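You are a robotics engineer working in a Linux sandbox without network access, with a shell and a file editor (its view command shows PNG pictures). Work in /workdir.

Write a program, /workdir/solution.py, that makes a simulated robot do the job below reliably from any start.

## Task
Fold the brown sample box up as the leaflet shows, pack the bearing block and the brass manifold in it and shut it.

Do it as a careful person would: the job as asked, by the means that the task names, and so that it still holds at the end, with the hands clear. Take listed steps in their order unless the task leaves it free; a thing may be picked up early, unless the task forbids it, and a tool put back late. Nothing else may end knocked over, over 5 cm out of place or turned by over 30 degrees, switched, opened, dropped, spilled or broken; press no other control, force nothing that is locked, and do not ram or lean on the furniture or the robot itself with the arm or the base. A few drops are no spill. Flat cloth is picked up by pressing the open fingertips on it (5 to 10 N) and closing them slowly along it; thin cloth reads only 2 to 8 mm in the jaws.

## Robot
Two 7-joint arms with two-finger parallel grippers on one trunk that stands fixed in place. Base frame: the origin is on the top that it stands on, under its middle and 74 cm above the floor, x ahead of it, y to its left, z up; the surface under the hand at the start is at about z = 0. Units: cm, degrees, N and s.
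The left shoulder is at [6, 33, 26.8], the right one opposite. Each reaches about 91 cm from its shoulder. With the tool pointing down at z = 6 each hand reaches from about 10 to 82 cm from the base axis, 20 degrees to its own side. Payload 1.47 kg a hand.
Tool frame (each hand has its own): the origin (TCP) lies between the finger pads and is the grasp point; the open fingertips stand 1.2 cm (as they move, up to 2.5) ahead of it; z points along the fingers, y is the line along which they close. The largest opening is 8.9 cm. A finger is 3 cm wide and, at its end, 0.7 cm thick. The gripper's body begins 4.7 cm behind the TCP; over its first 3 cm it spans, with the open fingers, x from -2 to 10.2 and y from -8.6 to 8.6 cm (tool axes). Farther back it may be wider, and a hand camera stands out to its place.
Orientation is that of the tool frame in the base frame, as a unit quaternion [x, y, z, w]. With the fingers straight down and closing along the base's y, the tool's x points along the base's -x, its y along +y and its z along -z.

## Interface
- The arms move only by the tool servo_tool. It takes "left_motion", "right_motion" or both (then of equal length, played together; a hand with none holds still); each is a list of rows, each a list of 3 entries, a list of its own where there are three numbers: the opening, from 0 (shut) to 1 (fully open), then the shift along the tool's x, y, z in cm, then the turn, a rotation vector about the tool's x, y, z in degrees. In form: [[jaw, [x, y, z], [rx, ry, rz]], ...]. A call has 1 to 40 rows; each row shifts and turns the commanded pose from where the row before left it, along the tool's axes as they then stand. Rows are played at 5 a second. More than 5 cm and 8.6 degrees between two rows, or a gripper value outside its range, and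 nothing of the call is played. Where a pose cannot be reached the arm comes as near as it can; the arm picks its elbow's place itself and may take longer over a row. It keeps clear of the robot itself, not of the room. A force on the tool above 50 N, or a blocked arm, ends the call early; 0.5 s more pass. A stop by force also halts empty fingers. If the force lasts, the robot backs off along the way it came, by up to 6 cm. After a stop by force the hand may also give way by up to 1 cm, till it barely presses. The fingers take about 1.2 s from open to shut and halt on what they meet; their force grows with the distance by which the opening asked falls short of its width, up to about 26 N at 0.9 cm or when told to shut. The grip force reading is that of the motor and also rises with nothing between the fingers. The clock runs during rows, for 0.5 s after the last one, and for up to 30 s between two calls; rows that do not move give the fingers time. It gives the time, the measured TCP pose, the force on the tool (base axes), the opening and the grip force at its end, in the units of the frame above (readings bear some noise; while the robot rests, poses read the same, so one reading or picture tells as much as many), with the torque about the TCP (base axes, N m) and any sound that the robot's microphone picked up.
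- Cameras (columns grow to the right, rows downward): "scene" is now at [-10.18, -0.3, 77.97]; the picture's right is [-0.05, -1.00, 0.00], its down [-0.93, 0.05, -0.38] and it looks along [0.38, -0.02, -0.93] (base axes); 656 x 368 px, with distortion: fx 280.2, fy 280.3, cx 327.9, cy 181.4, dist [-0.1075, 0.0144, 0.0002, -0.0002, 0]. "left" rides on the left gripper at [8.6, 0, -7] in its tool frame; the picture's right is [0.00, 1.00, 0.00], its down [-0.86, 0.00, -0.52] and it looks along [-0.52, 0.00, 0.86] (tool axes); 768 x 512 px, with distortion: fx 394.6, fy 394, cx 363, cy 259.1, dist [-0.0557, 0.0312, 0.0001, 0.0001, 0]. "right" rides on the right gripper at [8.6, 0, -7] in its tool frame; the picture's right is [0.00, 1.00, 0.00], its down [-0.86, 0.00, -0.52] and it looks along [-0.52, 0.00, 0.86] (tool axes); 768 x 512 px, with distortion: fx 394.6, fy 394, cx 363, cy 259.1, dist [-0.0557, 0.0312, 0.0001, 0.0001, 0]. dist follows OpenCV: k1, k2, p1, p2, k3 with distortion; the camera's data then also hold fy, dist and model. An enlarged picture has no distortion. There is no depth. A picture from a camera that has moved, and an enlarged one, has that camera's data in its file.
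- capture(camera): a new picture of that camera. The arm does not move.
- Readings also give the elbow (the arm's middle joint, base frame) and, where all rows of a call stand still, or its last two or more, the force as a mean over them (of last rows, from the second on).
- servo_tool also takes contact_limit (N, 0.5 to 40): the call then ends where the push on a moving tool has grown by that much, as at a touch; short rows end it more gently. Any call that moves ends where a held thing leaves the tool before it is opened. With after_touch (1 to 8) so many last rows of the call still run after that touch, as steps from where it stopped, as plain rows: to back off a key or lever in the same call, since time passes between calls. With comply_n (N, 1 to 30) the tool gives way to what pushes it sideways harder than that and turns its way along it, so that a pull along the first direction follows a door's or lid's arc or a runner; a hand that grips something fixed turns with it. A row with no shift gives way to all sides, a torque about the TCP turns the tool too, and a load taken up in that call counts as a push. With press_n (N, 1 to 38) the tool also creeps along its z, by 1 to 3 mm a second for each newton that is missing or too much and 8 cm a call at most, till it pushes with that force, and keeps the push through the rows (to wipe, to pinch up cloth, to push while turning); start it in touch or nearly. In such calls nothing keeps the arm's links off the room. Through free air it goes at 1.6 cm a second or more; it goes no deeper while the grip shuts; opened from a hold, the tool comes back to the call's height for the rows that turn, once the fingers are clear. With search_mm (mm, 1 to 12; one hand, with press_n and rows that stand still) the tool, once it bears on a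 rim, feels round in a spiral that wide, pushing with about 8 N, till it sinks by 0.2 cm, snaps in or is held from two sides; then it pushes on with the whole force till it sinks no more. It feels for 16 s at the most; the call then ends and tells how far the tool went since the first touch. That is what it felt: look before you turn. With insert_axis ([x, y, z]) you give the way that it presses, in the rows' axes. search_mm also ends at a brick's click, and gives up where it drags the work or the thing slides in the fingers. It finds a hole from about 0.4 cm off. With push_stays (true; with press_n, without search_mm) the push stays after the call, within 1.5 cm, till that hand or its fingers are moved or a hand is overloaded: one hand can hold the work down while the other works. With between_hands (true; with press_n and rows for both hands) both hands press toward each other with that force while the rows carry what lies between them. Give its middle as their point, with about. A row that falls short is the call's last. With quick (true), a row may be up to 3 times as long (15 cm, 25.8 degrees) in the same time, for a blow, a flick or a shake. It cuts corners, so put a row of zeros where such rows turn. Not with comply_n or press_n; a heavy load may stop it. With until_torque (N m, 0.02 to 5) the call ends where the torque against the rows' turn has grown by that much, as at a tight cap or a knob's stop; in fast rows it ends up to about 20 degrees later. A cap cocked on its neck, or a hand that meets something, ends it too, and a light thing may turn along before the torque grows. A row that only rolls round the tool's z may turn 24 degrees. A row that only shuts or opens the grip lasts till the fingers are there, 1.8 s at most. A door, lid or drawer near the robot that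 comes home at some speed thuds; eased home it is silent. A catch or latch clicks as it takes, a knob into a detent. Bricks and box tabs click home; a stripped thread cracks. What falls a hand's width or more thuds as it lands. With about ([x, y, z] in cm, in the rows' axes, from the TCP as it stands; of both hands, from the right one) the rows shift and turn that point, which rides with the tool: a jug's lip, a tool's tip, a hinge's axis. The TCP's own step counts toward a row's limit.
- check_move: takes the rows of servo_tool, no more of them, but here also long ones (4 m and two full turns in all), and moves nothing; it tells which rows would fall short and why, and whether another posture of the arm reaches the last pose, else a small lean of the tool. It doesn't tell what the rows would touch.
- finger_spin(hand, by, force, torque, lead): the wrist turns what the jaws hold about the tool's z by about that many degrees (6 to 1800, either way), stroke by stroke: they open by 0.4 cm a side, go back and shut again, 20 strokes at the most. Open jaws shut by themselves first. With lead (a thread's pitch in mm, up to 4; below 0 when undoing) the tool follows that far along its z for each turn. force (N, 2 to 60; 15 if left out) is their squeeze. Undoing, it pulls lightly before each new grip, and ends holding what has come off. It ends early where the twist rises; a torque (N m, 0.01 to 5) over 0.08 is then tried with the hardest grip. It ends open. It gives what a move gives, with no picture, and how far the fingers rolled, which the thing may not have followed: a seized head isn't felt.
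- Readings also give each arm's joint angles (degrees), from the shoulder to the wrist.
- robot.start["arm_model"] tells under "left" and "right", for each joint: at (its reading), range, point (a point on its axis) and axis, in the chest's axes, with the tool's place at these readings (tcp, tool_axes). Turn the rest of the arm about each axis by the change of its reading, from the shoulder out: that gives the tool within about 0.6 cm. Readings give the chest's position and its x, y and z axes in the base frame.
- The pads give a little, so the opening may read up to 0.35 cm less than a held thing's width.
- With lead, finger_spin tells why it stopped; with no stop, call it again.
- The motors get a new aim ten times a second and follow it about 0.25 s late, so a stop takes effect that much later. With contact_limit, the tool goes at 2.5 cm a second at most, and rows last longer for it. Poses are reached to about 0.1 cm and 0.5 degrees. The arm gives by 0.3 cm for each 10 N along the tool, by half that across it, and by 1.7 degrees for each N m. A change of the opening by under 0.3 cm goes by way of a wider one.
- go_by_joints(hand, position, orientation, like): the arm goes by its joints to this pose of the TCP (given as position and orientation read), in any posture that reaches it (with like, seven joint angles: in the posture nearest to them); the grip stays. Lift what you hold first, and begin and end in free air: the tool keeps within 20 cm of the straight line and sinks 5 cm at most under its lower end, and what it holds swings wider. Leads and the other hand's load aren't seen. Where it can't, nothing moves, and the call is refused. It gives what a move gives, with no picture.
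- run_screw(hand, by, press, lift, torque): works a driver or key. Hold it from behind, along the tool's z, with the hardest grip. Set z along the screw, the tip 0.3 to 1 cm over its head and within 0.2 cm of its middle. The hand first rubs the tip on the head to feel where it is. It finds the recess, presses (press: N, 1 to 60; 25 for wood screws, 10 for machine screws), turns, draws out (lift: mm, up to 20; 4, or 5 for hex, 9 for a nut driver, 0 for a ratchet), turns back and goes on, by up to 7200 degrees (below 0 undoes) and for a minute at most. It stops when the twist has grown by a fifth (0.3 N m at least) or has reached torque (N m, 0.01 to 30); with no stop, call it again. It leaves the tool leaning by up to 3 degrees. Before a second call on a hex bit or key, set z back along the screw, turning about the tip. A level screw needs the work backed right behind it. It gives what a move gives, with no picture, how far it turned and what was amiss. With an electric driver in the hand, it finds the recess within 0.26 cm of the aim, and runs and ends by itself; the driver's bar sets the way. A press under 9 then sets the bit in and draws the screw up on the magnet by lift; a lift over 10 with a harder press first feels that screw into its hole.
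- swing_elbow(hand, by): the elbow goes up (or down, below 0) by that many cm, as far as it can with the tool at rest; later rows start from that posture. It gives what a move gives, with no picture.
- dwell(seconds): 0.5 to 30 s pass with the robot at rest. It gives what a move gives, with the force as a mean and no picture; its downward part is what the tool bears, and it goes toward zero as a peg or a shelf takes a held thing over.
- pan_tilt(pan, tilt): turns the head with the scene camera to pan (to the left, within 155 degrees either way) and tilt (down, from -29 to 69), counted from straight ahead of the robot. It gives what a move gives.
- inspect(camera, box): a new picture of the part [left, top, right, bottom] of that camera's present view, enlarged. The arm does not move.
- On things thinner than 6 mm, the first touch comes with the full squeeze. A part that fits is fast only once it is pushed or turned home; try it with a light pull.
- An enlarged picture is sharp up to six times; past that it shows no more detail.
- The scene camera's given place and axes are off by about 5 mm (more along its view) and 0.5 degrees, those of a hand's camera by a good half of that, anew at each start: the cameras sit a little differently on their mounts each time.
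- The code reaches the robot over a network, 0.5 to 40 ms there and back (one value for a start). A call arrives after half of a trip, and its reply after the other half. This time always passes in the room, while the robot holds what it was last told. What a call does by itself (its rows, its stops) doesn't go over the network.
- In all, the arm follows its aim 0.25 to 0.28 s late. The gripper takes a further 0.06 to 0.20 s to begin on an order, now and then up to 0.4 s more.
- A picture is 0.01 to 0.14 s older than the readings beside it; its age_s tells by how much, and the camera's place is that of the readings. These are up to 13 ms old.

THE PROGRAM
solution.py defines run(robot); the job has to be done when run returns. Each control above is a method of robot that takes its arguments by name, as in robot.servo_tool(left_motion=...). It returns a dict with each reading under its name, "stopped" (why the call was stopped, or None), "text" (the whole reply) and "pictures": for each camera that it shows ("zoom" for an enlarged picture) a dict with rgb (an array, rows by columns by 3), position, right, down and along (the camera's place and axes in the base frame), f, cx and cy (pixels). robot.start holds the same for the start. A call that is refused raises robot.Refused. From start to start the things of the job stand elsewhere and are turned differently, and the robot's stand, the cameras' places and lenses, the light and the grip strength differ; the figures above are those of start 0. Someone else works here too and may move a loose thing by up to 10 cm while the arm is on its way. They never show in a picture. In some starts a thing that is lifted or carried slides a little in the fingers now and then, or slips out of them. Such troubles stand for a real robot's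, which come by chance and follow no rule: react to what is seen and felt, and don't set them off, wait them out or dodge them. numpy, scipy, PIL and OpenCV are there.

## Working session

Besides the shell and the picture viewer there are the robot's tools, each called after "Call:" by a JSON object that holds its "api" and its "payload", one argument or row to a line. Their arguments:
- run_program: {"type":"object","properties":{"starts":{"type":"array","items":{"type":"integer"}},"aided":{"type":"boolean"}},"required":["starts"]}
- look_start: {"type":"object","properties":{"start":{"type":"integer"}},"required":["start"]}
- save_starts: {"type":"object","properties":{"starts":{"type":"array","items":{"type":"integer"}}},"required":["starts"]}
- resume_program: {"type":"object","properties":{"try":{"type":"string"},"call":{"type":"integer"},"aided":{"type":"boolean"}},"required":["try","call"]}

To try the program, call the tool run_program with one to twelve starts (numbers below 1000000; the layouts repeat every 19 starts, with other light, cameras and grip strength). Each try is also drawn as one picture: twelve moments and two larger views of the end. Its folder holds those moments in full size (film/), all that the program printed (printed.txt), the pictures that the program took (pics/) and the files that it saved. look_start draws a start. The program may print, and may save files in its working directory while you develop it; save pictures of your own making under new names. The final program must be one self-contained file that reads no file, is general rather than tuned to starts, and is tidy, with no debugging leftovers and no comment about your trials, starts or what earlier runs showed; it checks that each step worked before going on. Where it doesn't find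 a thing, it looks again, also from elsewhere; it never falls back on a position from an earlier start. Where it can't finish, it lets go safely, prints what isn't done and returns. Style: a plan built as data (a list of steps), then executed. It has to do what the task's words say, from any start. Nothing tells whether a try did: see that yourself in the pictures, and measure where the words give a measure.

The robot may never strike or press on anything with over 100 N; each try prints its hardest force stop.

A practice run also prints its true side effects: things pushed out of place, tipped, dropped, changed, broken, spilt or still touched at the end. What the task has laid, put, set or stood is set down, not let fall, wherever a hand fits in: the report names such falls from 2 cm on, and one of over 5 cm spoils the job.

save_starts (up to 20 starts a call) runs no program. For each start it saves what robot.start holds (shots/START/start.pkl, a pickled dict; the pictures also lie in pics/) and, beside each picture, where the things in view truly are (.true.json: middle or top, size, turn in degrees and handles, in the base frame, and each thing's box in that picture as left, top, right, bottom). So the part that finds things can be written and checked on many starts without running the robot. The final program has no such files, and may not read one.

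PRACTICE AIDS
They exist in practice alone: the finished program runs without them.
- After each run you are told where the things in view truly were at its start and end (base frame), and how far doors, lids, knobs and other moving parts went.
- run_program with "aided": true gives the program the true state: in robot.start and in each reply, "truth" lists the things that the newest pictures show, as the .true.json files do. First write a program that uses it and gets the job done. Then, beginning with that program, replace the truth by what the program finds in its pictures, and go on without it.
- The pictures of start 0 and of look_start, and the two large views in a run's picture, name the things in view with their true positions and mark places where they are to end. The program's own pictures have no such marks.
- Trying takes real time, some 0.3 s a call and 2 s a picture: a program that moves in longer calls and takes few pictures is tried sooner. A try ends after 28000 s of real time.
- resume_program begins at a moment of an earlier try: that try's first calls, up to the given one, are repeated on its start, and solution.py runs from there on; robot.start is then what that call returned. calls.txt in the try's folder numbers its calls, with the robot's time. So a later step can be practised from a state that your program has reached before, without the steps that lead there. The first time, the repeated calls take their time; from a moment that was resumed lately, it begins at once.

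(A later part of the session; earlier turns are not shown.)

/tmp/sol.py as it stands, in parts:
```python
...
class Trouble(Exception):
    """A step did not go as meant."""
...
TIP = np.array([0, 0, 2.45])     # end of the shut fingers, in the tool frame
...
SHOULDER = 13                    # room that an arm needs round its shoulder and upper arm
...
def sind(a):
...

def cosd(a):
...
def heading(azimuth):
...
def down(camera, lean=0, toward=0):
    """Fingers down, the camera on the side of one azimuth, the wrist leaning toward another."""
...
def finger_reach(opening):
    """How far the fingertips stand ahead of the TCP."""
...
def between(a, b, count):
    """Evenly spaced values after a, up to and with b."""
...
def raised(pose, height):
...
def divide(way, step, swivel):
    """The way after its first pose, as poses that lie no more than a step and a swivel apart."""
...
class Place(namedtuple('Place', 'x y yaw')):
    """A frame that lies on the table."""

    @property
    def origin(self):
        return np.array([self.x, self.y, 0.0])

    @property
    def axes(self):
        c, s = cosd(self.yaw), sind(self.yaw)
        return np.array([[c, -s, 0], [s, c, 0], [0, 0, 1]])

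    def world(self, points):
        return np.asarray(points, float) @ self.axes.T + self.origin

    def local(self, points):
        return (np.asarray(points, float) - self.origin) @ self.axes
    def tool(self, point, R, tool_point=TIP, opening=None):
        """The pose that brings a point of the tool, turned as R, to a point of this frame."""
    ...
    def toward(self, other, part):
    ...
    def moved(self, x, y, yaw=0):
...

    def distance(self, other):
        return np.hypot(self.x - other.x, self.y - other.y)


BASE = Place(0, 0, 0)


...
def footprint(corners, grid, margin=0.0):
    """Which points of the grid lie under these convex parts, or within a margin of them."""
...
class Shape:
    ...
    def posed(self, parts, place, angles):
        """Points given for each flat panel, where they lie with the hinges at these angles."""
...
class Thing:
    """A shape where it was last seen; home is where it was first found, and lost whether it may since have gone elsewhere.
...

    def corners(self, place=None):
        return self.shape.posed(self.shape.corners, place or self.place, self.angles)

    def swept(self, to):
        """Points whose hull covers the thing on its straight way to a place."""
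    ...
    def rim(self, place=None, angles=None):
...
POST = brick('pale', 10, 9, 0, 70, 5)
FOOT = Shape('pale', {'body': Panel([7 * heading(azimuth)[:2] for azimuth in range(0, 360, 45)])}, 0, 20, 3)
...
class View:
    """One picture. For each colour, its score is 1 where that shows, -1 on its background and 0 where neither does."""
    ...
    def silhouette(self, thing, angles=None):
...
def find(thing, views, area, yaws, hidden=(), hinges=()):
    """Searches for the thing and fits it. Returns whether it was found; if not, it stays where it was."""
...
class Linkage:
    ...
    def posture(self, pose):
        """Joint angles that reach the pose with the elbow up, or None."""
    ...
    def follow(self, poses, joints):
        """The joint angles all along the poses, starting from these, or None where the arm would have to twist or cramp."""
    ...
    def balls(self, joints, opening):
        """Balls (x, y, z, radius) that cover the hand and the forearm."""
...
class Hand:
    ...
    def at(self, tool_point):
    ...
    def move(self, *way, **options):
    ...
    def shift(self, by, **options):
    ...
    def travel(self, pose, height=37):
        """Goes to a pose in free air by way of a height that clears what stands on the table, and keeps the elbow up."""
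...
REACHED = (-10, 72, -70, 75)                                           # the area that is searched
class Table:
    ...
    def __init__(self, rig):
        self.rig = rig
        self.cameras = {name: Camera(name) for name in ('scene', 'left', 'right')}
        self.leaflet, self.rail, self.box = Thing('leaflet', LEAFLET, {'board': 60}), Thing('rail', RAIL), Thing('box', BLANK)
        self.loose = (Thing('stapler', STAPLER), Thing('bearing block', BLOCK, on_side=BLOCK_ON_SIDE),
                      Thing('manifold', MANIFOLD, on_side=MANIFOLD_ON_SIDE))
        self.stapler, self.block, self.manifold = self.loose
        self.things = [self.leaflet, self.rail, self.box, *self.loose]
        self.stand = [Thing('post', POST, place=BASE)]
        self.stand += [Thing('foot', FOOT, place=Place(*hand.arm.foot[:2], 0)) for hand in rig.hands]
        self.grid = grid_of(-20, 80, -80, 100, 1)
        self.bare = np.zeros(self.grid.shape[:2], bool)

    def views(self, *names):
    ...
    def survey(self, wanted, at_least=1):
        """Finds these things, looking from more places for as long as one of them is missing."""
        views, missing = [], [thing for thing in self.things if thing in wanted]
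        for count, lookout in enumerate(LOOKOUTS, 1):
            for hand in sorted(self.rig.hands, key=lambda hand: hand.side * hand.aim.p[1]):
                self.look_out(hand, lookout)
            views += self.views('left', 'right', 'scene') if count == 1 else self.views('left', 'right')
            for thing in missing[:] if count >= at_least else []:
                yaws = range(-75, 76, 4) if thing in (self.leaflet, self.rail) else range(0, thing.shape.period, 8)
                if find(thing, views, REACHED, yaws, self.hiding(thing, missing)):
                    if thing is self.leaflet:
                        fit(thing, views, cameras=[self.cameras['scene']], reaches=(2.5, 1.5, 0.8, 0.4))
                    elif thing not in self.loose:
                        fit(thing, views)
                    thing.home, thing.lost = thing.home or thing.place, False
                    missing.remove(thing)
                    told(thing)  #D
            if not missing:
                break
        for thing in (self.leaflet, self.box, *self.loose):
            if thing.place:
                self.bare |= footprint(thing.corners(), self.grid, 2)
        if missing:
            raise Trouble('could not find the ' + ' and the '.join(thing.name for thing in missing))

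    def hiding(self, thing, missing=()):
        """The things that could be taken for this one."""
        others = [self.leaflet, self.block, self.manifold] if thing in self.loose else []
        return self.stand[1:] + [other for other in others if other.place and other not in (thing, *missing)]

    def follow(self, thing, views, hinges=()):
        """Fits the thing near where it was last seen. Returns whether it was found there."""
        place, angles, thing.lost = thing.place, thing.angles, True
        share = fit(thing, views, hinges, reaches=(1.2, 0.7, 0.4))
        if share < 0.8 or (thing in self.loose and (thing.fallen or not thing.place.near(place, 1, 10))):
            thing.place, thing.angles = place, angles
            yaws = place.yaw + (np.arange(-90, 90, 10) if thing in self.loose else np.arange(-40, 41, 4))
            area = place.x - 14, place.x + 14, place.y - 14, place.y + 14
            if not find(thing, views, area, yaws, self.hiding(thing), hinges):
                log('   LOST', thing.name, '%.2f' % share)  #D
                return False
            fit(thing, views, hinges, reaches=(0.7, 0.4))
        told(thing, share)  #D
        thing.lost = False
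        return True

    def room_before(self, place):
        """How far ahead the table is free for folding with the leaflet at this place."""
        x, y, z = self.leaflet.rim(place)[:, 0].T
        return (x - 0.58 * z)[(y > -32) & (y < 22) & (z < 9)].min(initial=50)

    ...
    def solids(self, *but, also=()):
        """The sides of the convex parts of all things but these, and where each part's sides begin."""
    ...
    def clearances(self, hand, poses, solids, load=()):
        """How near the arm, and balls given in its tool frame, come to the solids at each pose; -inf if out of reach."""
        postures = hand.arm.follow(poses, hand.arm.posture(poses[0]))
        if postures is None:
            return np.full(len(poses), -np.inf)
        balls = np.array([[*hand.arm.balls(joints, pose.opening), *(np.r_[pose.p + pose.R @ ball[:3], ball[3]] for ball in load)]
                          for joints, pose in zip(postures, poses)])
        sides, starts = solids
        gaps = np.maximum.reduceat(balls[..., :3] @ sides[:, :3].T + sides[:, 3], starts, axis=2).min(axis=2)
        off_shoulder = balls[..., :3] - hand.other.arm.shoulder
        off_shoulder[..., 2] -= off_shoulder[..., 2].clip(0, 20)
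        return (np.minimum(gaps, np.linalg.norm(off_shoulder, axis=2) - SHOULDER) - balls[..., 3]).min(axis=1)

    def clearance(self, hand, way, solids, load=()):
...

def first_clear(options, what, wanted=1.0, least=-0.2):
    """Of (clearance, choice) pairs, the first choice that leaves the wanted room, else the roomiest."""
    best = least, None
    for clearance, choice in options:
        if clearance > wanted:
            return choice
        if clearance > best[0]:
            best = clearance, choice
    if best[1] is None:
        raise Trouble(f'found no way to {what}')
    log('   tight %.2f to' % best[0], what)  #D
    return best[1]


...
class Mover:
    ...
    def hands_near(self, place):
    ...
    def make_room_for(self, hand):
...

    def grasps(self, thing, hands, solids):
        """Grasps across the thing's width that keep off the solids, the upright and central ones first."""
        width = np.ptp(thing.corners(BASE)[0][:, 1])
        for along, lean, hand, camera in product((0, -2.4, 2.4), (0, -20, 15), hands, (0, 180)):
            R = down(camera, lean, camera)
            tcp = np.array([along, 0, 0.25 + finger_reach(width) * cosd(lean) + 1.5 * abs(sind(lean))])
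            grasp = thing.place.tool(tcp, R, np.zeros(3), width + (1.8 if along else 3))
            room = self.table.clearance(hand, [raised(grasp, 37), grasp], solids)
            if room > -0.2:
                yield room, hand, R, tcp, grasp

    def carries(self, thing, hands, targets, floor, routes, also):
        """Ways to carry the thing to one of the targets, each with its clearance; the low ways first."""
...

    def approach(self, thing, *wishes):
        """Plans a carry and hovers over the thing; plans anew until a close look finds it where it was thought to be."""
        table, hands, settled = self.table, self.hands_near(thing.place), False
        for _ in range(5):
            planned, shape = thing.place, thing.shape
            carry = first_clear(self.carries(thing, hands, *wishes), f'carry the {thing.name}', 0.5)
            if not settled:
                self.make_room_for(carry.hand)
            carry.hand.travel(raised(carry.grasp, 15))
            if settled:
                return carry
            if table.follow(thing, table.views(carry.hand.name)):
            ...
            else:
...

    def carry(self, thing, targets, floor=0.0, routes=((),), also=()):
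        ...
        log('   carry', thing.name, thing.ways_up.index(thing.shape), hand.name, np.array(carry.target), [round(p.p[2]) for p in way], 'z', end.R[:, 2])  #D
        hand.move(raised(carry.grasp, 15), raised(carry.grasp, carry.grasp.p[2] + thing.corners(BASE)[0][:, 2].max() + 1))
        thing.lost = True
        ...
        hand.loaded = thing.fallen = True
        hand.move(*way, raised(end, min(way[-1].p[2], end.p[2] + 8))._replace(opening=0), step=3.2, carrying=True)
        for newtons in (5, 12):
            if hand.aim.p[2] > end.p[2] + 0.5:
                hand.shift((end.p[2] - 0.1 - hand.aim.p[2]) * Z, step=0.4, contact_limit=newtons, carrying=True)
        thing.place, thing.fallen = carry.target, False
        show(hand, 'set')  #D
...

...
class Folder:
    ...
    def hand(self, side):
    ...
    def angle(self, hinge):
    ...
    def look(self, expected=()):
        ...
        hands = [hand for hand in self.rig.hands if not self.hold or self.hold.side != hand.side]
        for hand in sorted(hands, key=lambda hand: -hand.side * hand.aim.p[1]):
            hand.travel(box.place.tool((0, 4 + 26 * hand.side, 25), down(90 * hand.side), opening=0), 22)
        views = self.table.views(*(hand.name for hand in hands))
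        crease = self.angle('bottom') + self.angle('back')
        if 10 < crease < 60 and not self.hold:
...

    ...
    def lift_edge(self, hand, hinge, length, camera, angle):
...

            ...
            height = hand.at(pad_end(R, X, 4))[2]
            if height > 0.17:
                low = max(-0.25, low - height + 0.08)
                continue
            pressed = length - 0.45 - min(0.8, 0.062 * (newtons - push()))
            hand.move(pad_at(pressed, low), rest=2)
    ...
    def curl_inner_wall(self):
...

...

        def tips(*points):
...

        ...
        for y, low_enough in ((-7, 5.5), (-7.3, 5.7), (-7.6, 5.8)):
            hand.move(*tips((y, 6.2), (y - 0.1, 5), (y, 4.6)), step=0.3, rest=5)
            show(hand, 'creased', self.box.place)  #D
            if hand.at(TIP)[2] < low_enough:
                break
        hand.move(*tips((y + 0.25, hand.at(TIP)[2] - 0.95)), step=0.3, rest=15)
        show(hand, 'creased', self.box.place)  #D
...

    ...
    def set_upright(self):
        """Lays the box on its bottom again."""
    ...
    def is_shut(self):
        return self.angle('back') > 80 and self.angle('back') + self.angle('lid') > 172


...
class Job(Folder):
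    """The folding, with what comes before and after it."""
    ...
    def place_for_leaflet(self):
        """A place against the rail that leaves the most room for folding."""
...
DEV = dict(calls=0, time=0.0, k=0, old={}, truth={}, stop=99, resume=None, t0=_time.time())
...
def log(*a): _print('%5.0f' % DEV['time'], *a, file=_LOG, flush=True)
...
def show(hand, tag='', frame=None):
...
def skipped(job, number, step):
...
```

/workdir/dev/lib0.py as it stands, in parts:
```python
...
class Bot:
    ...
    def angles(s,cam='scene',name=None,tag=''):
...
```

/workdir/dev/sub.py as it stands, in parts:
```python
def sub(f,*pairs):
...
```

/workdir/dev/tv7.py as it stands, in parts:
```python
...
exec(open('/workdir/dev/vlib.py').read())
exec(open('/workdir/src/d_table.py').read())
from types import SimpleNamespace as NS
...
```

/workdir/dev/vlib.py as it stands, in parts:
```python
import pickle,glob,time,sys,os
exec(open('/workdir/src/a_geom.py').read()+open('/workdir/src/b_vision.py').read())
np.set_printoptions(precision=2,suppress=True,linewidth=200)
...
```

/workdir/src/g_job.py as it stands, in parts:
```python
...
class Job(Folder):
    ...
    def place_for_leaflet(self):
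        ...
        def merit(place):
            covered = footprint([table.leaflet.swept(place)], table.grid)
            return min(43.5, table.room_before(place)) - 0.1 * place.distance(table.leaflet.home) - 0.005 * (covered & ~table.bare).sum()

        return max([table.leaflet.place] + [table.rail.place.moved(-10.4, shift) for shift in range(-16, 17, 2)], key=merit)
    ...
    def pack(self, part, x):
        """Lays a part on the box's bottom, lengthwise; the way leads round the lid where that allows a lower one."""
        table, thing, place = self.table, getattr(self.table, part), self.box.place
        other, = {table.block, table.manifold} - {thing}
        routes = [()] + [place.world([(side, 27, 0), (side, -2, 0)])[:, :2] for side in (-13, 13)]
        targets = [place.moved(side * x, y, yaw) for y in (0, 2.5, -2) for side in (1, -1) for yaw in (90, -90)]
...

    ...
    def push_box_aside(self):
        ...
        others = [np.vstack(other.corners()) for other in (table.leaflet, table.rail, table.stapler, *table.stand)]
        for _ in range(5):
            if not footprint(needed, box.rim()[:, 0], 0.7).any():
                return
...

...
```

```bash
cd /workdir; grep -v "bear" runs/088_start52/log.txt | cut -c1-180
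```

```text
  486 == 13 roll the inner wall over the ears  call 264  real 574
  498   over (-9, 7.5) f=88 s=5(6) i=13 ears 89 89 walls 85.2 84.4 tip [-8.97  7.41] F [-1.  0.] w 0.0 box [27.3, -2.3, 0.1] L [ 1. -0. 29.]
  500   over (-7.4, 7.35) f=91 s=17(16) i=24 ears 100 98 walls 85.0 84.2 tip [-7.48  7.32] F [-5.  2.] w 0.0 box [27.3, -2.3, 0.1] L [ 2.  0. 28.]
  501   over (-6.8, 7.05) f=92 s=26(27) i=25 ears 115 111 walls 84.6 84.0 tip [-6.98  7.01] F [-7.  4.] w 0.0 box [27.3, -2.3, 0.1] L [ 1.  0. 29.]
  502   over (-6.3, 6.5) f=92 s=45(45) i=25 ears 116 112 walls 84.5 84.0 tip [-6.26  6.64] F [-5.  4.] w 0.0 box [27.3, -2.3, 0.1] L [ 0.  0. 29.]
  503   over (-6.1, 6) f=92 s=57(57) i=25 ears 115 112 walls 84.5 84.0 tip [-6.02  6.26] F [-4.  6.] w 0.0 box [27.3, -2.3, 0.1] L [ 1.  0. 29.]
  504   back -7 f=86 s=56(55) i=24 ears 89 89 walls 84.6 84.1 tip [-6.69  6.52] F [1. 5.] w 0.0 box [27.3, -2.3, 0.1] L [ 1.  0. 29.]
  507   [60l] s=92 i=26 f=87 ffe=89 nfe=89 fw=90 nw=90
  507   *down -7 f=87 s=92(92) i=26 ears 89 89 walls 89.8 89.8 tip [-6.47  5.35] F [ 1. 16.] w 0.0 box [27.3, -2.3, 0.1] L [ 1.  0. 29.]
  509   back -7.3 f=80 s=73(72) i=17 ears 88 88 walls 86.9 85.0 tip [-7.18  6.27] F [1. 3.] w 0.0 box [27.3, -2.3, 0.1] L [ 1.  1. 29.]
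  512   [61l] s=88 i=21 f=80
  512   *down -7.3 f=80 s=88(88) i=21 ears 89 89 walls 89.9 89.9 tip [-7.02  5.62] F [-4. 26.] w 0.0 box [27.3, -2.3, 0.1] L [ 1.  0. 29.]
  514   back -7.6 f=75 s=75(74) i=18 ears 88 88 walls 86.6 85.0 tip [-7.62  6.25] F [-1.  2.] w 0.0 box [27.3, -2.3, 0.1] L [ 1. -1. 30.]
  517   [62l] i=19 f=76
  517   *down -7.6 f=76 s=89(88) i=19 ears 89 89 walls 90.1 90.0 tip [-7.41  5.66] F [-6. 28.] w 0.0 box [27.3, -2.3, 0.1] L [ 1.  0. 29.]
  518   back -8 f=72 s=76(76) i=18 ears 88 87 walls 86.6 84.9 tip [-7.89  6.21] F [-1.  3.] w 0.0 box [27.3, -2.3, 0.1] L [ 0.  1. 28.]
  520    >> stopped in row 7 (right hand): the force on the tool passed its limit at 50 N (the readings are from after the stop); the commanded pose is now the measured one
  520 TROUBLE stopped in row 7 (right hand): the force on the tool passed its limit at 50 N (the readings are from after the stop); the commanded pose is now the measured one
  520     l tip [0.08 5.64 0.47] err [0. 0. 0.] F [-1  2  6] w 0.01 [ 143  -25 -106  168    0  -12   32]
  520     r tip [ 0.11 -7.78  5.86] err [0. 0. 0.] F [ 0 -2  4] w 0.0 [ 38 -18   8 163  11  31  37]
  525 PRINT Not done: roll the inner wall over the ears; click the tabs home; fold the back wall; fold the far w
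  525 END call 297 real 643
```

```bash
cd /workdir; cat > /tmp/ed.py <<'E'
exec(open('dev/sub.py').read())
sub('f_fold.py', """            hand.move(*tips((y, 6.2), (y - 0.1, 5), (y, 4.6)), step=0.3, rest=5)
            show(hand, 'creased', self.box.place)  #D
            if hand.at(TIP)[2] < low_enough:
                break
""", """            hand.move(*tips((y, 6.2)), step=0.3, rest=3)
            hand.move(*tips((y - 0.1, 5), (y, 4.6)), step=0.3, rest=5)
            show(hand, 'creased', self.box.place)  #D
            if hand.at(TIP)[2] < low_enough:
                break
        else:
            hand.move(*tips((y, 6.5), (-12, 7.5), (-14, 13)), step=1)
            self.box.angles.update(front=52, strip=40, inner=15)
            raise Trouble('the ears hold the inner wall up')
""", """            if height > 0.17:
                low = max(-0.25, low - height + 0.08)
                continue
""", """            if height > 0.17 and low > -0.15:
                low = max(-0.2, low - height + 0.08)
                continue
""")
E
python /tmp/ed.py; cat dev/sub.py; ls dev; python dev/build.py out=/tmp/sol.py
cat > dev/st.py <<'E'
"""Loads a state of a run into a Job without a robot."""
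import os,sys
os.makedirs('/tmp/dry',exist_ok=True); os.chdir('/tmp/dry')
exec(open('/tmp/sol.py').read())
print=_print
def load(run,n):
    S=pickle.load(open('/workdir/runs/%s/state%02d.pkl'%(run,n),'rb'))
    class R:
        start=S['start']
    job=Job(R); DEV['resume']=S; DEV['stop']=0; skipped(job,n,None); return job
def view(job,run,k):
    f='/workdir/runs/%s/p%02d'%(run,k); d=pickle.load(open(f+'.pkl','rb')); d['rgb']=cv2.imread(f+'.png')[...,::-1]
    return View(job.table.cameras[d['camera']],d)
E
cat > /tmp/t.py <<'E'
exec(open('/workdir/dev/st.py').read())
job=load('087_start46',1); T=job.table; M=job.mover
T.block.place=Place(60.1,-5.8,16.6)
tg=job.place_for_leaflet(); L=T.leaflet
g=list(M.grasps(T.block,job.rig.hands,T.solids(T.block)))
print([(round(r,2),h.name,tcp.round(1),R[:,2].round(2),R[:,0].round(1)) for r,h,R,tcp,_ in g])
thing=T.block; width=4.4; solids=T.solids(T.block)
for along, lean, camera in product((0,-2.4,2.4),(0,-20,15),(0,180)):
    R = down(camera, lean, camera); tcp = np.array([along, 0, 0.25 + finger_reach(width) * cosd(lean) + 1.5 * abs(sind(lean))])
    grasp = thing.place.tool(tcp, R, np.zeros(3), width + (1.8 if along else 3))
    print(along,lean,camera,[T.clearances(h,[raised(grasp,37)]+divide([raised(grasp,37),grasp],5,20),solids).round(1) for h in job.rig.hands])
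E
python /tmp/t.py
```

```text
def sub(f,*pairs):
    s=open('/workdir/src/'+f).read()
    for a,b in zip(pairs[::2],pairs[1::2]):
        assert s.count(a)==1,(f,a,s.count(a)); s=s.replace(a,b)
    open('/workdir/src/'+f,'w').write(s)
build.py
casts.py
drags.py
dry.py
dryall.sh
e1.py
e10.py
e11.py
e12.py
e13.py
e14.py
e15.py
e16.py
e17.py
e18.py
e19.py
e2.py
e20.py
e3.py
e4.py
e5.py
e6.py
e7.py
e8.py
e9.py
kin0.py
lg.sh
lib0.py
lib1.py
lifts.py
mk.sh
pr.sh
prim.py
prim2.py
sheet.py
sub.py
survey_sheet.py
t.py
t2.py
t3.py
t4.py
tr.sh
tv1.py
tv2.py
tv3.py
tv4.py
tv5.py
tv6.py
tv7.py
tv8.py
vis.py
vlib.py
1833 lines
[]
0 0 0 [array([-inf, -inf, -inf, -inf, -inf, -inf, -inf, -inf]), array([ 8.5,  7.6,  6.7,  5.8,  4.9,  2.3,  2. , -0.9])]
0 0 180 [array([-inf, -inf, -inf, -inf, -inf, -inf, -inf, -inf]), array([ 5.9,  5.2,  5.2,  2.7,  1.3,  2.3,  2. , -0.9])]
0 -20 0 [array([ 7.9,  6.4,  5.5,  3.6,  1. , -1.3, -1.9, -3.2]), array([ 7.9,  6.4,  5.5,  4.4,  3.4,  0.3, -1.3, -1.1])]
0 -20 180 [array([-inf, -inf, -inf, -inf, -inf, -inf, -inf, -inf]), array([-inf, -inf, -inf, -inf, -inf, -inf, -inf, -inf])]
0 15 0 [array([-inf, -inf, -inf, -inf, -inf, -inf, -inf, -inf]), array([-inf, -inf, -inf, -inf, -inf, -inf, -inf, -inf])]
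0 15 180 [array([ 5.6,  5.5,  3.9, -0.3,  0.8,  0.1, -0.6, -2.4]), array([ 5.6,  5.6,  3.9, -0.3,  1. ,  2.1, -2.1, -2. ])]
-2.4 0 0 [array([-inf, -inf, -inf, -inf, -inf, -inf, -inf, -inf]), array([ 9.5,  7. ,  4.5,  4.5,  3.4,  3.6,  1.8, -2.2])]
-2.4 0 180 [array([-inf, -inf, -inf, -inf, -inf, -inf, -inf, -inf]), array([ 5.7,  5.7,  4.5,  1.6, -0.7,  1.8,  1.8, -2.2])]
-2.4 -20 0 [array([ 6.2,  4.9,  3.8,  3.2,  1.5, -0.7, -2.4, -5. ]), array([ 6.2,  4.9,  3.8,  3.2,  1.5, -0.7, -2. , -2.7])]
-2.4 -20 180 [array([-inf, -inf, -inf, -inf, -inf, -inf, -inf, -inf]), array([-inf, -inf, -inf, -inf, -inf, -inf, -inf, -inf])]
-2.4 15 0 [array([-inf, -inf, -inf, -inf, -inf, -inf, -inf, -inf]), array([-inf, -inf, -inf, -inf, -inf, -inf, -inf, -inf])]
-2.4 15 180 [array([ 5.6,  5.6,  2.7, -1.5, -1. , -0.6, -2.6, -4.3]), array([ 5.6,  5.6,  2.8, -1.5, -1. ,  0.2, -1.5, -1.4])]
2.4 0 0 [array([-inf, -inf, -inf, -inf, -inf, -inf, -inf, -inf]), array([-inf, -inf, -inf, -inf, -inf, -inf, -inf, -inf])]
2.4 0 180 [array([-inf, -inf, -inf, -inf, -inf, -inf, -inf, -inf]), array([-inf, -inf, -inf, -inf, -inf, -inf, -inf, -inf])]
2.4 -20 0 [array([ 9.6,  6.9,  4.3,  2. ,  1.3,  0.7, -0.5, -3.3]), array([ 9.6,  7.6,  5.5,  5.5,  5.5,  1.4, -2. , -1.8])]
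2.4 -20 180 [array([-inf, -inf, -inf, -inf, -inf, -inf, -inf, -inf]), array([-inf, -inf, -inf, -inf, -inf, -inf, -inf, -inf])]
2.4 15 0 [array([-inf, -inf, -inf, -inf, -inf, -inf, -inf, -inf]), array([-inf, -inf, -inf, -inf, -inf, -inf, -inf, -inf])]
2.4 15 180 [array([-inf, -inf, -inf, -inf, -inf, -inf, -inf, -inf]), array([ 6. ,  5.1,  5. ,  0.9,  3. ,  2.4, -0.9, -1.9])]
```

View /workdir/runs/087_start46/film.png

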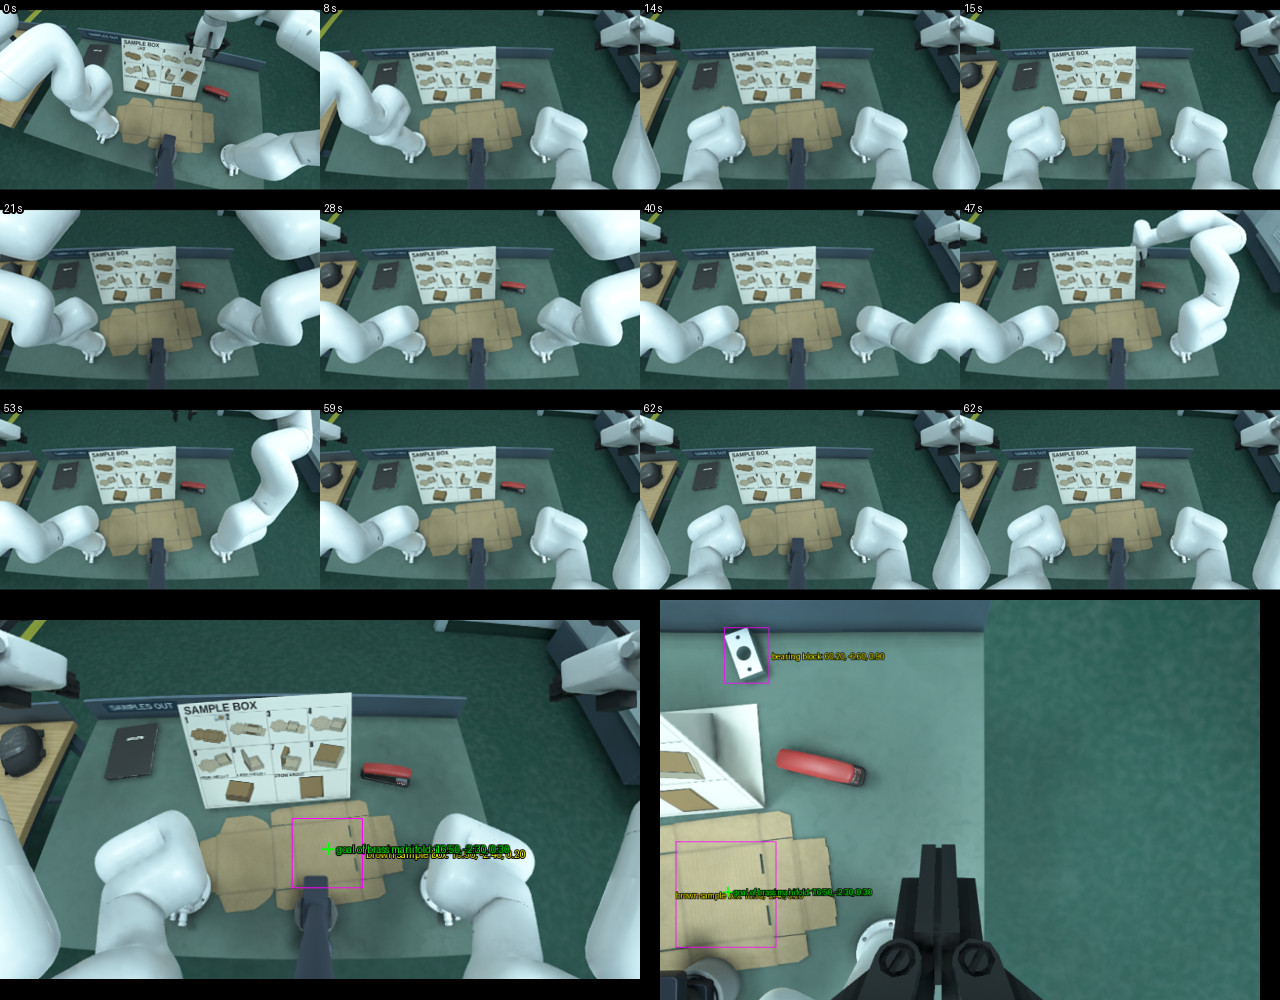

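```bash
cd /workdir; cat > /tmp/t.py <<'E'
exec(open('/workdir/dev/st.py').read())
job=load('087_start46',1); T=job.table; M=job.mover
T.block.place=Place(60.1,-5.8,16.6)
thing=T.block; width=4.4; solids=T.solids(T.block); h=job.rig.right
print([(t.name,t.place) for t in T.things])
for along, lean, camera in product((0,-2.4),(0,),(0,180)):
    R = down(camera, lean, camera); tcp = np.array([along, 0, 0.25 + finger_reach(width) * cosd(lean) + 1.5 * abs(sind(lean))])
    grasp = thing.place.tool(tcp, R, np.zeros(3), width + (1.8 if along else 3))
    q=h.arm.posture(grasp); B=h.arm.balls(q,grasp.opening); sides,starts=solids
    G=np.maximum.reduceat(B[:,:3]@sides[:,:3].T+sides[:,3],starts,axis=1)-B[:,3:]
    i,j=np.unravel_index(G.argmin(),G.shape); print(along,camera,G.min(),i,j,len(starts),B[i],q.round())
E
python /tmp/t.py
```

```text
[('leaflet', Place(x=np.float64(39.65303070140785), y=np.float64(11.703947271764552), yaw=np.float64(4.787706546197946))), ('rail', Place(x=np.float64(65.42485869525292), y=np.float64(11.670731911243262), yaw=np.float64(-0.07384415725592092))), ('box', Place(x=np.float64(16.196462842501806), y=np.float64(-2.2817819261350523), yaw=np.float64(7.016152473623281))), ('stapler', Place(x=np.float64(39.108798725593495), y=np.float64(-20.518079158434276), yaw=np.float64(76.91535968886974))), ('bearing block', Place(x=60.1, y=-5.8, yaw=16.6)), ('manifold', Place(x=np.float64(23.829608247371482), y=np.float64(43.366260393726776), yaw=np.float64(-46.581379645217915)))]
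0 0 -0.9296296621522941 21 1 26 [ 47.96 -11.9   30.94   5.  ] [27. 41. -0. 94.  0. 46. 10.]
0 180 -0.9106519592752704 21 1 26 [ 48.01 -12.    30.94   5.  ] [  26.   41.    1.   94.   -1.   46. -169.]
-2.4 0 -2.220783596801688 20 1 26 [51.04 -9.95 27.26  5.  ] [ 27.  37.  -0. 101.   0.  43.  11.]
-2.4 180 -2.207712631453436 20 1 26 [51.05 -9.99 27.26  5.  ] [  27.   37.    1.  101.   -0.   43. -169.]
```

```bash
cd /workdir; grep -h -A3 "pressed r" runs/08[67]_*/log.txt | grep "box (" | grep " l=\| b=" | cut -c1-100 | tail -32; cat > /tmp/t.py <<'E'
exec(open('/workdir/dev/st.py').read())
job=load('087_start49',22); T=job.table; B=T.box; B.place=Place(24.3,-16.6,0.5)
out=[]
for k in (150,151):
    v=view(job,'087_start49',k); im=cv2.imread('/workdir/runs/087_start49/p%02d.png'%k)
    for col,a in (((0,255,0),dict(back=88,lid=92,flap=88)),((0,0,255),dict(back=63,lid=106,flap=88))):
        m=v.silhouette(B,{**B.angles,**a}); cs,_=cv2.findContours(np.uint8(m),cv2.RETR_LIST,cv2.CHAIN_APPROX_NONE); cv2.drawContours(im,cs,-1,col,1)
        print(k,a,np.vdot(m,v.scores['card']))
    out.append(np.vstack([im,cv2.cvtColor(np.uint8(127+127*v.scores['card']),cv2.COLOR_GRAY2BGR)]))
cv2.imwrite('/workdir/v/a.png',np.hstack(out))
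E
python /tmp/t.py
```

```text
  975   <112> box (26.4 -15.6 0.8) err 0.02 -0.19 -0.2 b=90 fl=88 l=99 sh 1.00
 1011   <133> box (25.8 -16.7 2.4) err 0.15 -0.12 0.4 b=98 fl=88 l=101 sh 1.00
  923   <95> box (26.4 -16.3 0.1) err -0.05 -0.32 0.1 b=99 fl=88 l=91 sh 0.51
 1024   <139> box (24.6 -16.6 0.5) err 0.04 -0.23 0.5 b=98 fl=88 l=101 sh 0.99
  931   <104> box (26.4 -16.2 1.4) err -0.13 0.29 0.4 b=95 fl=88 l=93 sh 1.00
  958   <108> box (26.5 -16.4 0.5) err -0.03 -0.27 0.5 b=98 fl=88 l=100 sh 1.00
  911   <110> box (26.1 -16.4 0.8) err -0.03 -0.08 -0.2 b=100 fl=88 l=93 sh 1.00
 1074   <151> box (24.3 -16.7 0.5) err 0.04 -0.26 0.5 b=98 fl=88 l=99 sh 1.00
 1126   <161> box (24.3 -16.8 0.5) err 0.03 -0.32 0.5 b=58 l=104 sh 0.96
 1126   <161> box (24.4 -16.8 0.5) err 0.05 -0.33 0.5 b=63 l=109 sh 1.00
 1178   <171> box (24.3 -16.9 0.3) err 0.01 -0.22 0.3 b=55 l=101 sh 0.84
 1178   <171> box (24.3 -16.9 0.1) err 0.03 -0.23 0.1 b=60 l=105 sh 1.00
  920   <113> box (25.9 -16.3 -0.1) err -0.04 -0.13 -0.1 b=98 fl=88 l=100 sh 1.00
  962   <117> box (26.3 -16.1 0.5) err 0.06 0.28 -0.5 b=103 fl=88 l=86 sh 1.00
 1000   <138> box (24.5 -16.6 1.1) err -0.05 0.14 0.1 b=102 fl=88 l=89 sh 1.00
  967   <118> box (26.0 -16.0 -0.5) err -0.05 0.16 -0.5 b=95 fl=88 l=94 sh 1.00
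150 {'back': 88, 'lid': 92, 'flap': 88} 4361.9316
150 {'back': 63, 'lid': 106, 'flap': 88} 4358.467
151 {'back': 88, 'lid': 92, 'flap': 88} 14920.82
151 {'back': 63, 'lid': 106, 'flap': 88} 14798.629
```

View /workdir/v/a.png

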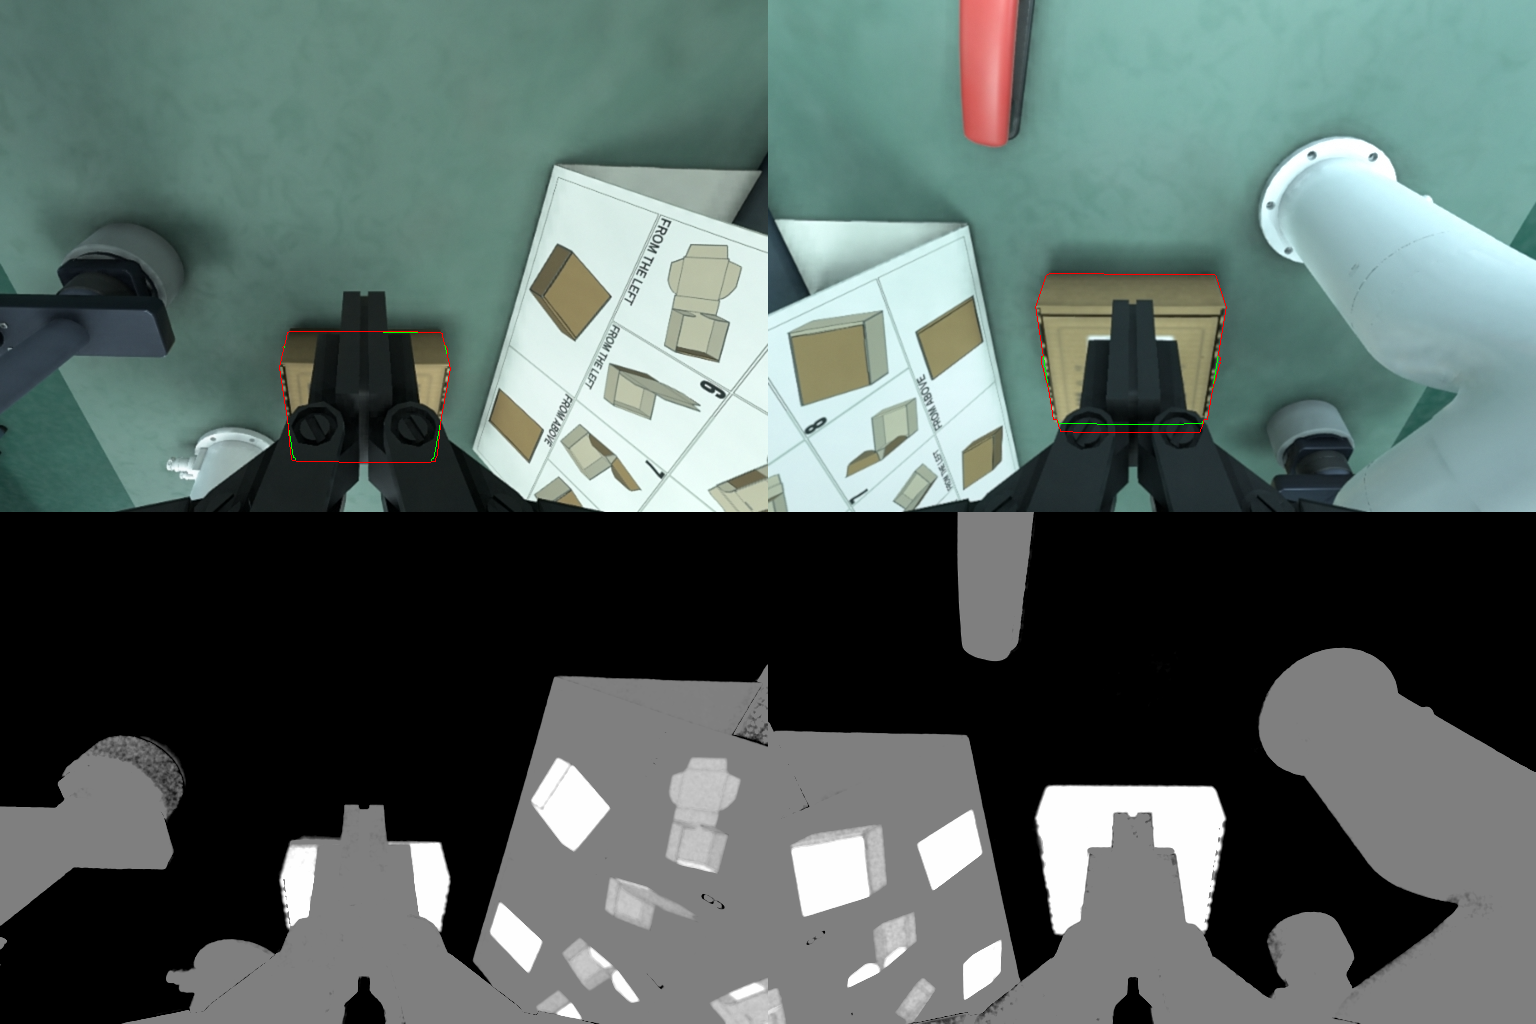

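```bash
cd /workdir; cat > /tmp/ed.py <<'E'
exec(open('dev/sub.py').read())
sub('f_fold.py', """        for hand in sorted(hands, key=lambda hand: -hand.side * hand.aim.p[1]):
            hand.travel(box.place.tool((0, 4 + 26 * hand.side, 25), down(90 * hand.side), opening=0), 22)
""", """        for hand in sorted(hands, key=lambda hand: -hand.side * hand.aim.p[1]):
            y, lean = (22 * hand.side, 25) if self.angle('lid') > 60 else (4 + 26 * hand.side, 0)
            hand.travel(box.place.tool((0, y, 25), down(90 * hand.side, lean, 90 * hand.side), opening=0), 22)
""", "self.angle('back') + self.angle('lid') > 172", "self.angle('back') + self.angle('lid') > 175")
sub('a_geom.py', """    def distance(self, other):
        return np.hypot(self.x - other.x, self.y - other.y)
""", """    def distance(self, other):
        return np.hypot(self.x - other.x, self.y - other.y)

    def around(self, distance):
        return self.x - distance, self.x + distance, self.y - distance, self.y + distance
""")
sub('d_table.py', """                if find(thing, views, REACHED, yaws, self.hiding(thing, missing)):
""", """                area = thing.place.around(25) if thing.fallen and count < 3 else REACHED
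                if find(thing, views, area, yaws, self.hiding(thing, missing)):
""", """            area = place.x - 14, place.x + 14, place.y - 14, place.y + 14
            if not find(thing, views, area, yaws, self.hiding(thing), hinges):
""", """            if not find(thing, views, place.around(14), yaws, self.hiding(thing), hinges):
""", """        self.stand = [Thing('post', POST, place=BASE)]
        self.stand += [Thing('foot', FOOT, place=Place(*hand.arm.foot[:2], 0)) for hand in rig.hands]
""", """        feet = [Thing('foot', FOOT, place=Place(*hand.arm.foot[:2], 0)) for hand in rig.hands]
        self.stand, self.feet = [Thing('post', POST, place=BASE), *feet], [Thing('foot of the post', FOOT, place=BASE), *feet]
""", "return self.stand[1:] + [", "return self.feet + [",
"""        sides, starts = solids
        gaps = np.maximum.reduceat(balls[..., :3] @ sides[:, :3].T + sides[:, 3], starts, axis=2).min(axis=2)
        off_shoulder = balls[..., :3] - hand.other.arm.shoulder
        off_shoulder[..., 2] -= off_shoulder[..., 2].clip(0, 20)
        return (np.minimum(gaps, np.linalg.norm(off_shoulder, axis=2) - SHOULDER) - balls[..., 3]).min(axis=1)
""", """        off_shoulder = balls[..., :3] - hand.other.arm.shoulder
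        off_shoulder[..., 2] -= off_shoulder[..., 2].clip(0, 20)
        return (np.minimum(gaps(balls[..., :3], solids), np.linalg.norm(off_shoulder, axis=2) - SHOULDER) - balls[..., 3]).min(axis=1)
""", """def first_clear(options""", """def gaps(points, solids):
    \"\"\"How far each point lies at least from the nearest of the solids; below 0 inside one.\"\"\"
    sides, starts = solids
    return np.maximum.reduceat(points @ sides[:, :3].T + sides[:, 3], starts, axis=-1).min(axis=-1)


def first_clear(options""", """    def room_before(self, place):""", """    def unseen(self, points):
        \"\"\"How many square cm under these points' hull are not known to be bare.\"\"\"
        return (footprint([points], self.grid) & ~self.bare).sum()

    def room_before(self, place):""")
sub('g_job.py', """            covered = footprint([table.leaflet.swept(place)], table.grid)
            return min(43.5, table.room_before(place)) - 0.1 * place.distance(table.leaflet.home) - 0.005 * (covered & ~table.bare).sum()
""", """            unseen = table.unseen(table.leaflet.swept(place))
            return min(43.5, table.room_before(place)) - 0.1 * place.distance(table.leaflet.home) - 0.005 * unseen
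""", """        table, thing, place = self.table, getattr(self.table, part), self.box.place
        other, = {table.block, table.manifold} - {thing}
""", """        table, thing = self.table, getattr(self.table, part)
        if thing.fallen:
            self.set_upright()
        other, place = table.manifold if thing is table.block else table.block, self.box.place
""")
sub('e_moves.py', """    def grasps(self, thing, hands, solids):
""", """    def grasps(self, thing, hands, solids, place=None):
""", "grasp = thing.place.tool(tcp,", "grasp = (place or thing.place).tool(tcp,",
"""            planned, shape = thing.place, thing.shape
            carry = first_clear(self.carries(thing, hands, *wishes), f'carry the {thing.name}', 0.5)
            if not settled:
""", """            planned, shape, thing.lost = thing.place, thing.shape, True
            try:
                carry = first_clear(self.carries(thing, hands, *wishes), f'carry the {thing.name}', 0.5)
            except Trouble:
                if thing is table.stapler:
                    raise
                self.draw_out(thing)
                hands, settled = self.hands_near(thing.place), False
                continue
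            if not settled:
""", """        for _ in range(5):
            planned, shape""", """        for _ in range(6):
            planned, shape""", """    def approach(self, thing, *wishes):
""", """    def draws(self, thing):
        \"\"\"Ways to draw the thing, under the shut fingertips, to a place where there are more ways to grasp it.\"\"\"
        table, solids, top = self.table, self.table.solids(thing), thing.height * Z
        on_card = footprint(table.box.corners(), thing.place.origin)

        def good_grasps(place):
            return sum(grasp[0] > 0.6 for grasp in self.grasps(thing, self.rig.hands, solids, place))

        enough = good_grasps(thing.place) + 2
        for distance, direction in product((2, 4, 7, 10), range(0, 360, 45)):
            goal = thing.place.moved(*distance * heading(direction)[:2])
            passed = np.vstack([thing.rim(thing.place.toward(goal, part))[:, 0] for part in between(0, 1, distance)])
            if gaps(passed + (1.2 if on_card else 0.2) * Z, solids).min() > 0.3 and table.unseen(passed) < 4 and good_grasps(goal) >= enough:
                for lean, hand, camera in product((0, 15, -15), self.hands_near(goal), range(0, 360, 90)):
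                    R = down(camera, lean, direction)
                    start, end = (place.tool(top + 0.03 * abs(lean) * Z, R, opening=0) for place in (thing.place, goal))
                    yield table.clearance(hand, [raised(start, 37), start, end], solids), (hand, start, end, goal)

    def draw_out(self, thing):
        \"\"\"Draws a part away from what hinders the fingers.\"\"\"
        hand, start, end, goal = first_clear(self.draws(thing), f'get at the {thing.name}', 0.5)
        log('   draw', thing.name, hand.name, np.array(goal), start.R[:, 2], start.R[:, 0])  #D
        self.make_room_for(hand)
        hand.travel(raised(start, 15))
        hand.move(raised(start, start.p[2] + 2))
        if hand.shift(-2.6 * Z, step=0.2, contact_limit=5):
            show(hand, 'on part')  #D
            hand.shift(end.p - start.p, step=0.5, contact_limit=15)
            show(hand, 'drawn')  #D
        hand.move(raised(hand.aim, 15))
        thing.place, views = goal, self.table.views(hand.name)
        if not self.table.follow(thing, views):
            raise Trouble(f'lost sight of the {thing.name}')

    def approach(self, thing, *wishes):
""", "carry.grasp.p[2] + thing.corners(BASE)[0][:, 2].max() + 1", "carry.grasp.p[2] + thing.height + 1",
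"""        hand.move(*way, raised(end, min(way[-1].p[2], end.p[2] + 8))._replace(opening=0), step=3.2, carrying=True)
""", """        try:
            hand.move(*way, raised(end, min(way[-1].p[2], end.p[2] + 8))._replace(opening=0), step=3.2, carrying=True)
        finally:
            thing.place = Place(*hand.aim.p[:2], thing.place.yaw)
""")
sub('b_vision.py', """    def corners(self, place=None):
        return self.shape.posed(self.shape.corners""", """    @property
    def height(self):
        return np.vstack(self.corners(BASE))[:, 2].max()

    def corners(self, place=None):
        return self.shape.posed(self.shape.corners""")
E
python /tmp/ed.py;  python dev/build.py out=/tmp/sol.py
cat > /tmp/t.py <<'E'
exec(open('/workdir/dev/st.py').read())
import time
job=load('087_start46',1); T=job.table; M=job.mover
T.block.place=Place(60.1,-5.8,16.6)
def go(t):
    t0=time.time()
    try:
        h,s,e,g=first_clear(M.draws(t),'x',0.5); print(np.array(t.place),'->',h.name,np.array(g),s.R[:,2],s.R[:,0],'%.0f s'%(time.time()-t0))
    except Trouble as e: print(np.array(t.place),e,'%.0f s'%(time.time()-t0))
go(T.block)
for p in (Place(56,2,90),Place(60,12,0),Place(62,-5,90),Place(53,20,90)):
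    T.block.place=p; go(T.block)
job=load('087_start47',21); T=job.table; M=job.mover; B=T.box.place
for p in ((10.6,0,90),(-6.8,0,90),(0,-10.2,0),(-3,-5.8,0),(-6.8,-4.3,90),(11,18,90),(0,20,90)):
    T.manifold.place=B.moved(*p); print(p,len(list(M.grasps(T.manifold,job.rig.hands,T.solids(T.manifold)))),end=' '); go(T.manifold)
E
python /tmp/t.py
```

```text
1895 lines
[60.1 -5.8 16.6] found no way to x 6 s
[56  2 90] found no way to x 9 s
[60 12  0] found no way to x 7 s
[62 -5 90] found no way to x 10 s
[53 20 90] found no way to x 9 s
(10.6, 0, 90) 30 [ 37.04 -16.24  91.37] -> right [ 39.94 -19.    91.37] [-0.19  0.18 -0.97] [-0.01  0.98  0.18] 2 s
(-6.8, 0, 90) 18 [ 19.65 -16.66  91.37] found no way to x 3 s
(0, -10.2, 0) 1 [ 26.69 -26.69   1.37] -> right [ 29.58 -29.45   1.37] [-0.19  0.18 -0.97] [ 0.98  0.04 -0.18] 4 s
(-3, -5.8, 0) 5 [ 23.58 -22.36   1.37] found no way to x 2 s
(-6.8, -4.3, 90) 8 [ 19.75 -20.96  91.37] found no way to x 1 s
(11, 18, 90) 0 [37.01  1.76 91.37] -> right [39.91 -1.   91.37] [-0.19  0.18 -0.97] [-0.98 -0.04  0.18] 5 s
(0, 20, 90) 0 [25.97  3.5  91.37] found no way to x 10 s
```

```bash
cd /workdir; cat > /tmp/ed.py <<'E'
exec(open('dev/sub.py').read())
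sub('e_moves.py', "[raised(grasp, 37), grasp], solids)", "[raised(grasp, 37), grasp, grasp._replace(opening=width)], solids)")
E
python /tmp/ed.py;  python dev/build.py out=/tmp/sol.py
cat > /tmp/t.py <<'E'
exec(open('/workdir/dev/st.py').read())
job=load('087_start46',1); T=job.table; M=job.mover
def dbg(thing):
    solids=T.solids(thing); top=thing.height*Z; on_card = footprint(T.box.corners(), thing.place.origin)
    gg=lambda place: sum(g[0]>0.6 for g in M.grasps(thing,job.rig.hands,solids,place))
    print('now',np.array(thing.place),gg(thing.place),on_card)
    for d,a in product((2,4,7,10),range(0,360,45)):
        goal=thing.place.moved(*d*heading(a)[:2]); passed = np.vstack([thing.rim(thing.place.toward(goal, part))[:, 0] for part in between(0, 1, d)])
        g=gaps(passed+(1.2 if on_card else .2)*Z,solids).min()
        if g>0.3:
            best=max(T.clearance(h,[raised(s,37),s,e],solids) for l,h,c in product((0,15,-15),job.rig.hands,range(0,360,90)) for s,e in [[p.tool(top,down(c,l,a),opening=0) for p in (thing.place,goal)]])
            print(d,a,'gap %.1f'%g,'unseen',T.unseen(passed),'grasps',gg(goal),'best %.1f'%best)
T.block.place=Place(60.1,-5.8,16.6); dbg(T.block)
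job=load('087_start47',21); T=job.table; M=job.mover; B=T.box.place
T.manifold.place=B.moved(-6.8,0,90); dbg(T.manifold)
E
python /tmp/t.py
```

```text
1895 lines
now [60.1 -5.8 16.6] 0 False
2 90 gap 0.5 unseen 0 grasps 0 best -0.2
2 135 gap 1.1 unseen 0 grasps 0 best -0.8
2 180 gap 1.2 unseen 0 grasps 0 best -0.9
2 225 gap 0.7 unseen 0 grasps 0 best -0.5
4 90 gap 0.5 unseen 0 grasps 0 best -0.3
4 135 gap 1.1 unseen 0 grasps 0 best -1.6
4 180 gap 0.8 unseen 0 grasps 0 best -1.9
4 225 gap 0.7 unseen 0 grasps 0 best -0.5
7 90 gap 0.5 unseen 0 grasps 0 best -0.5
7 225 gap 0.7 unseen 0 grasps 0 best -0.5
10 90 gap 0.5 unseen 0 grasps 0 best -1.3
10 225 gap 0.7 unseen 0 grasps 2 best -0.2
now [ 19.65 -16.66  91.37] 0 True
2 225 gap 0.8 unseen 0 grasps 0 best 0.6
2 270 gap 0.9 unseen 0 grasps 0 best 0.7
2 315 gap 0.8 unseen 0 grasps 0 best 0.6
4 225 gap 0.8 unseen 0 grasps 0 best 0.6
4 270 gap 0.9 unseen 0 grasps 0 best 0.7
4 315 gap 0.8 unseen 0 grasps 0 best 0.6
```

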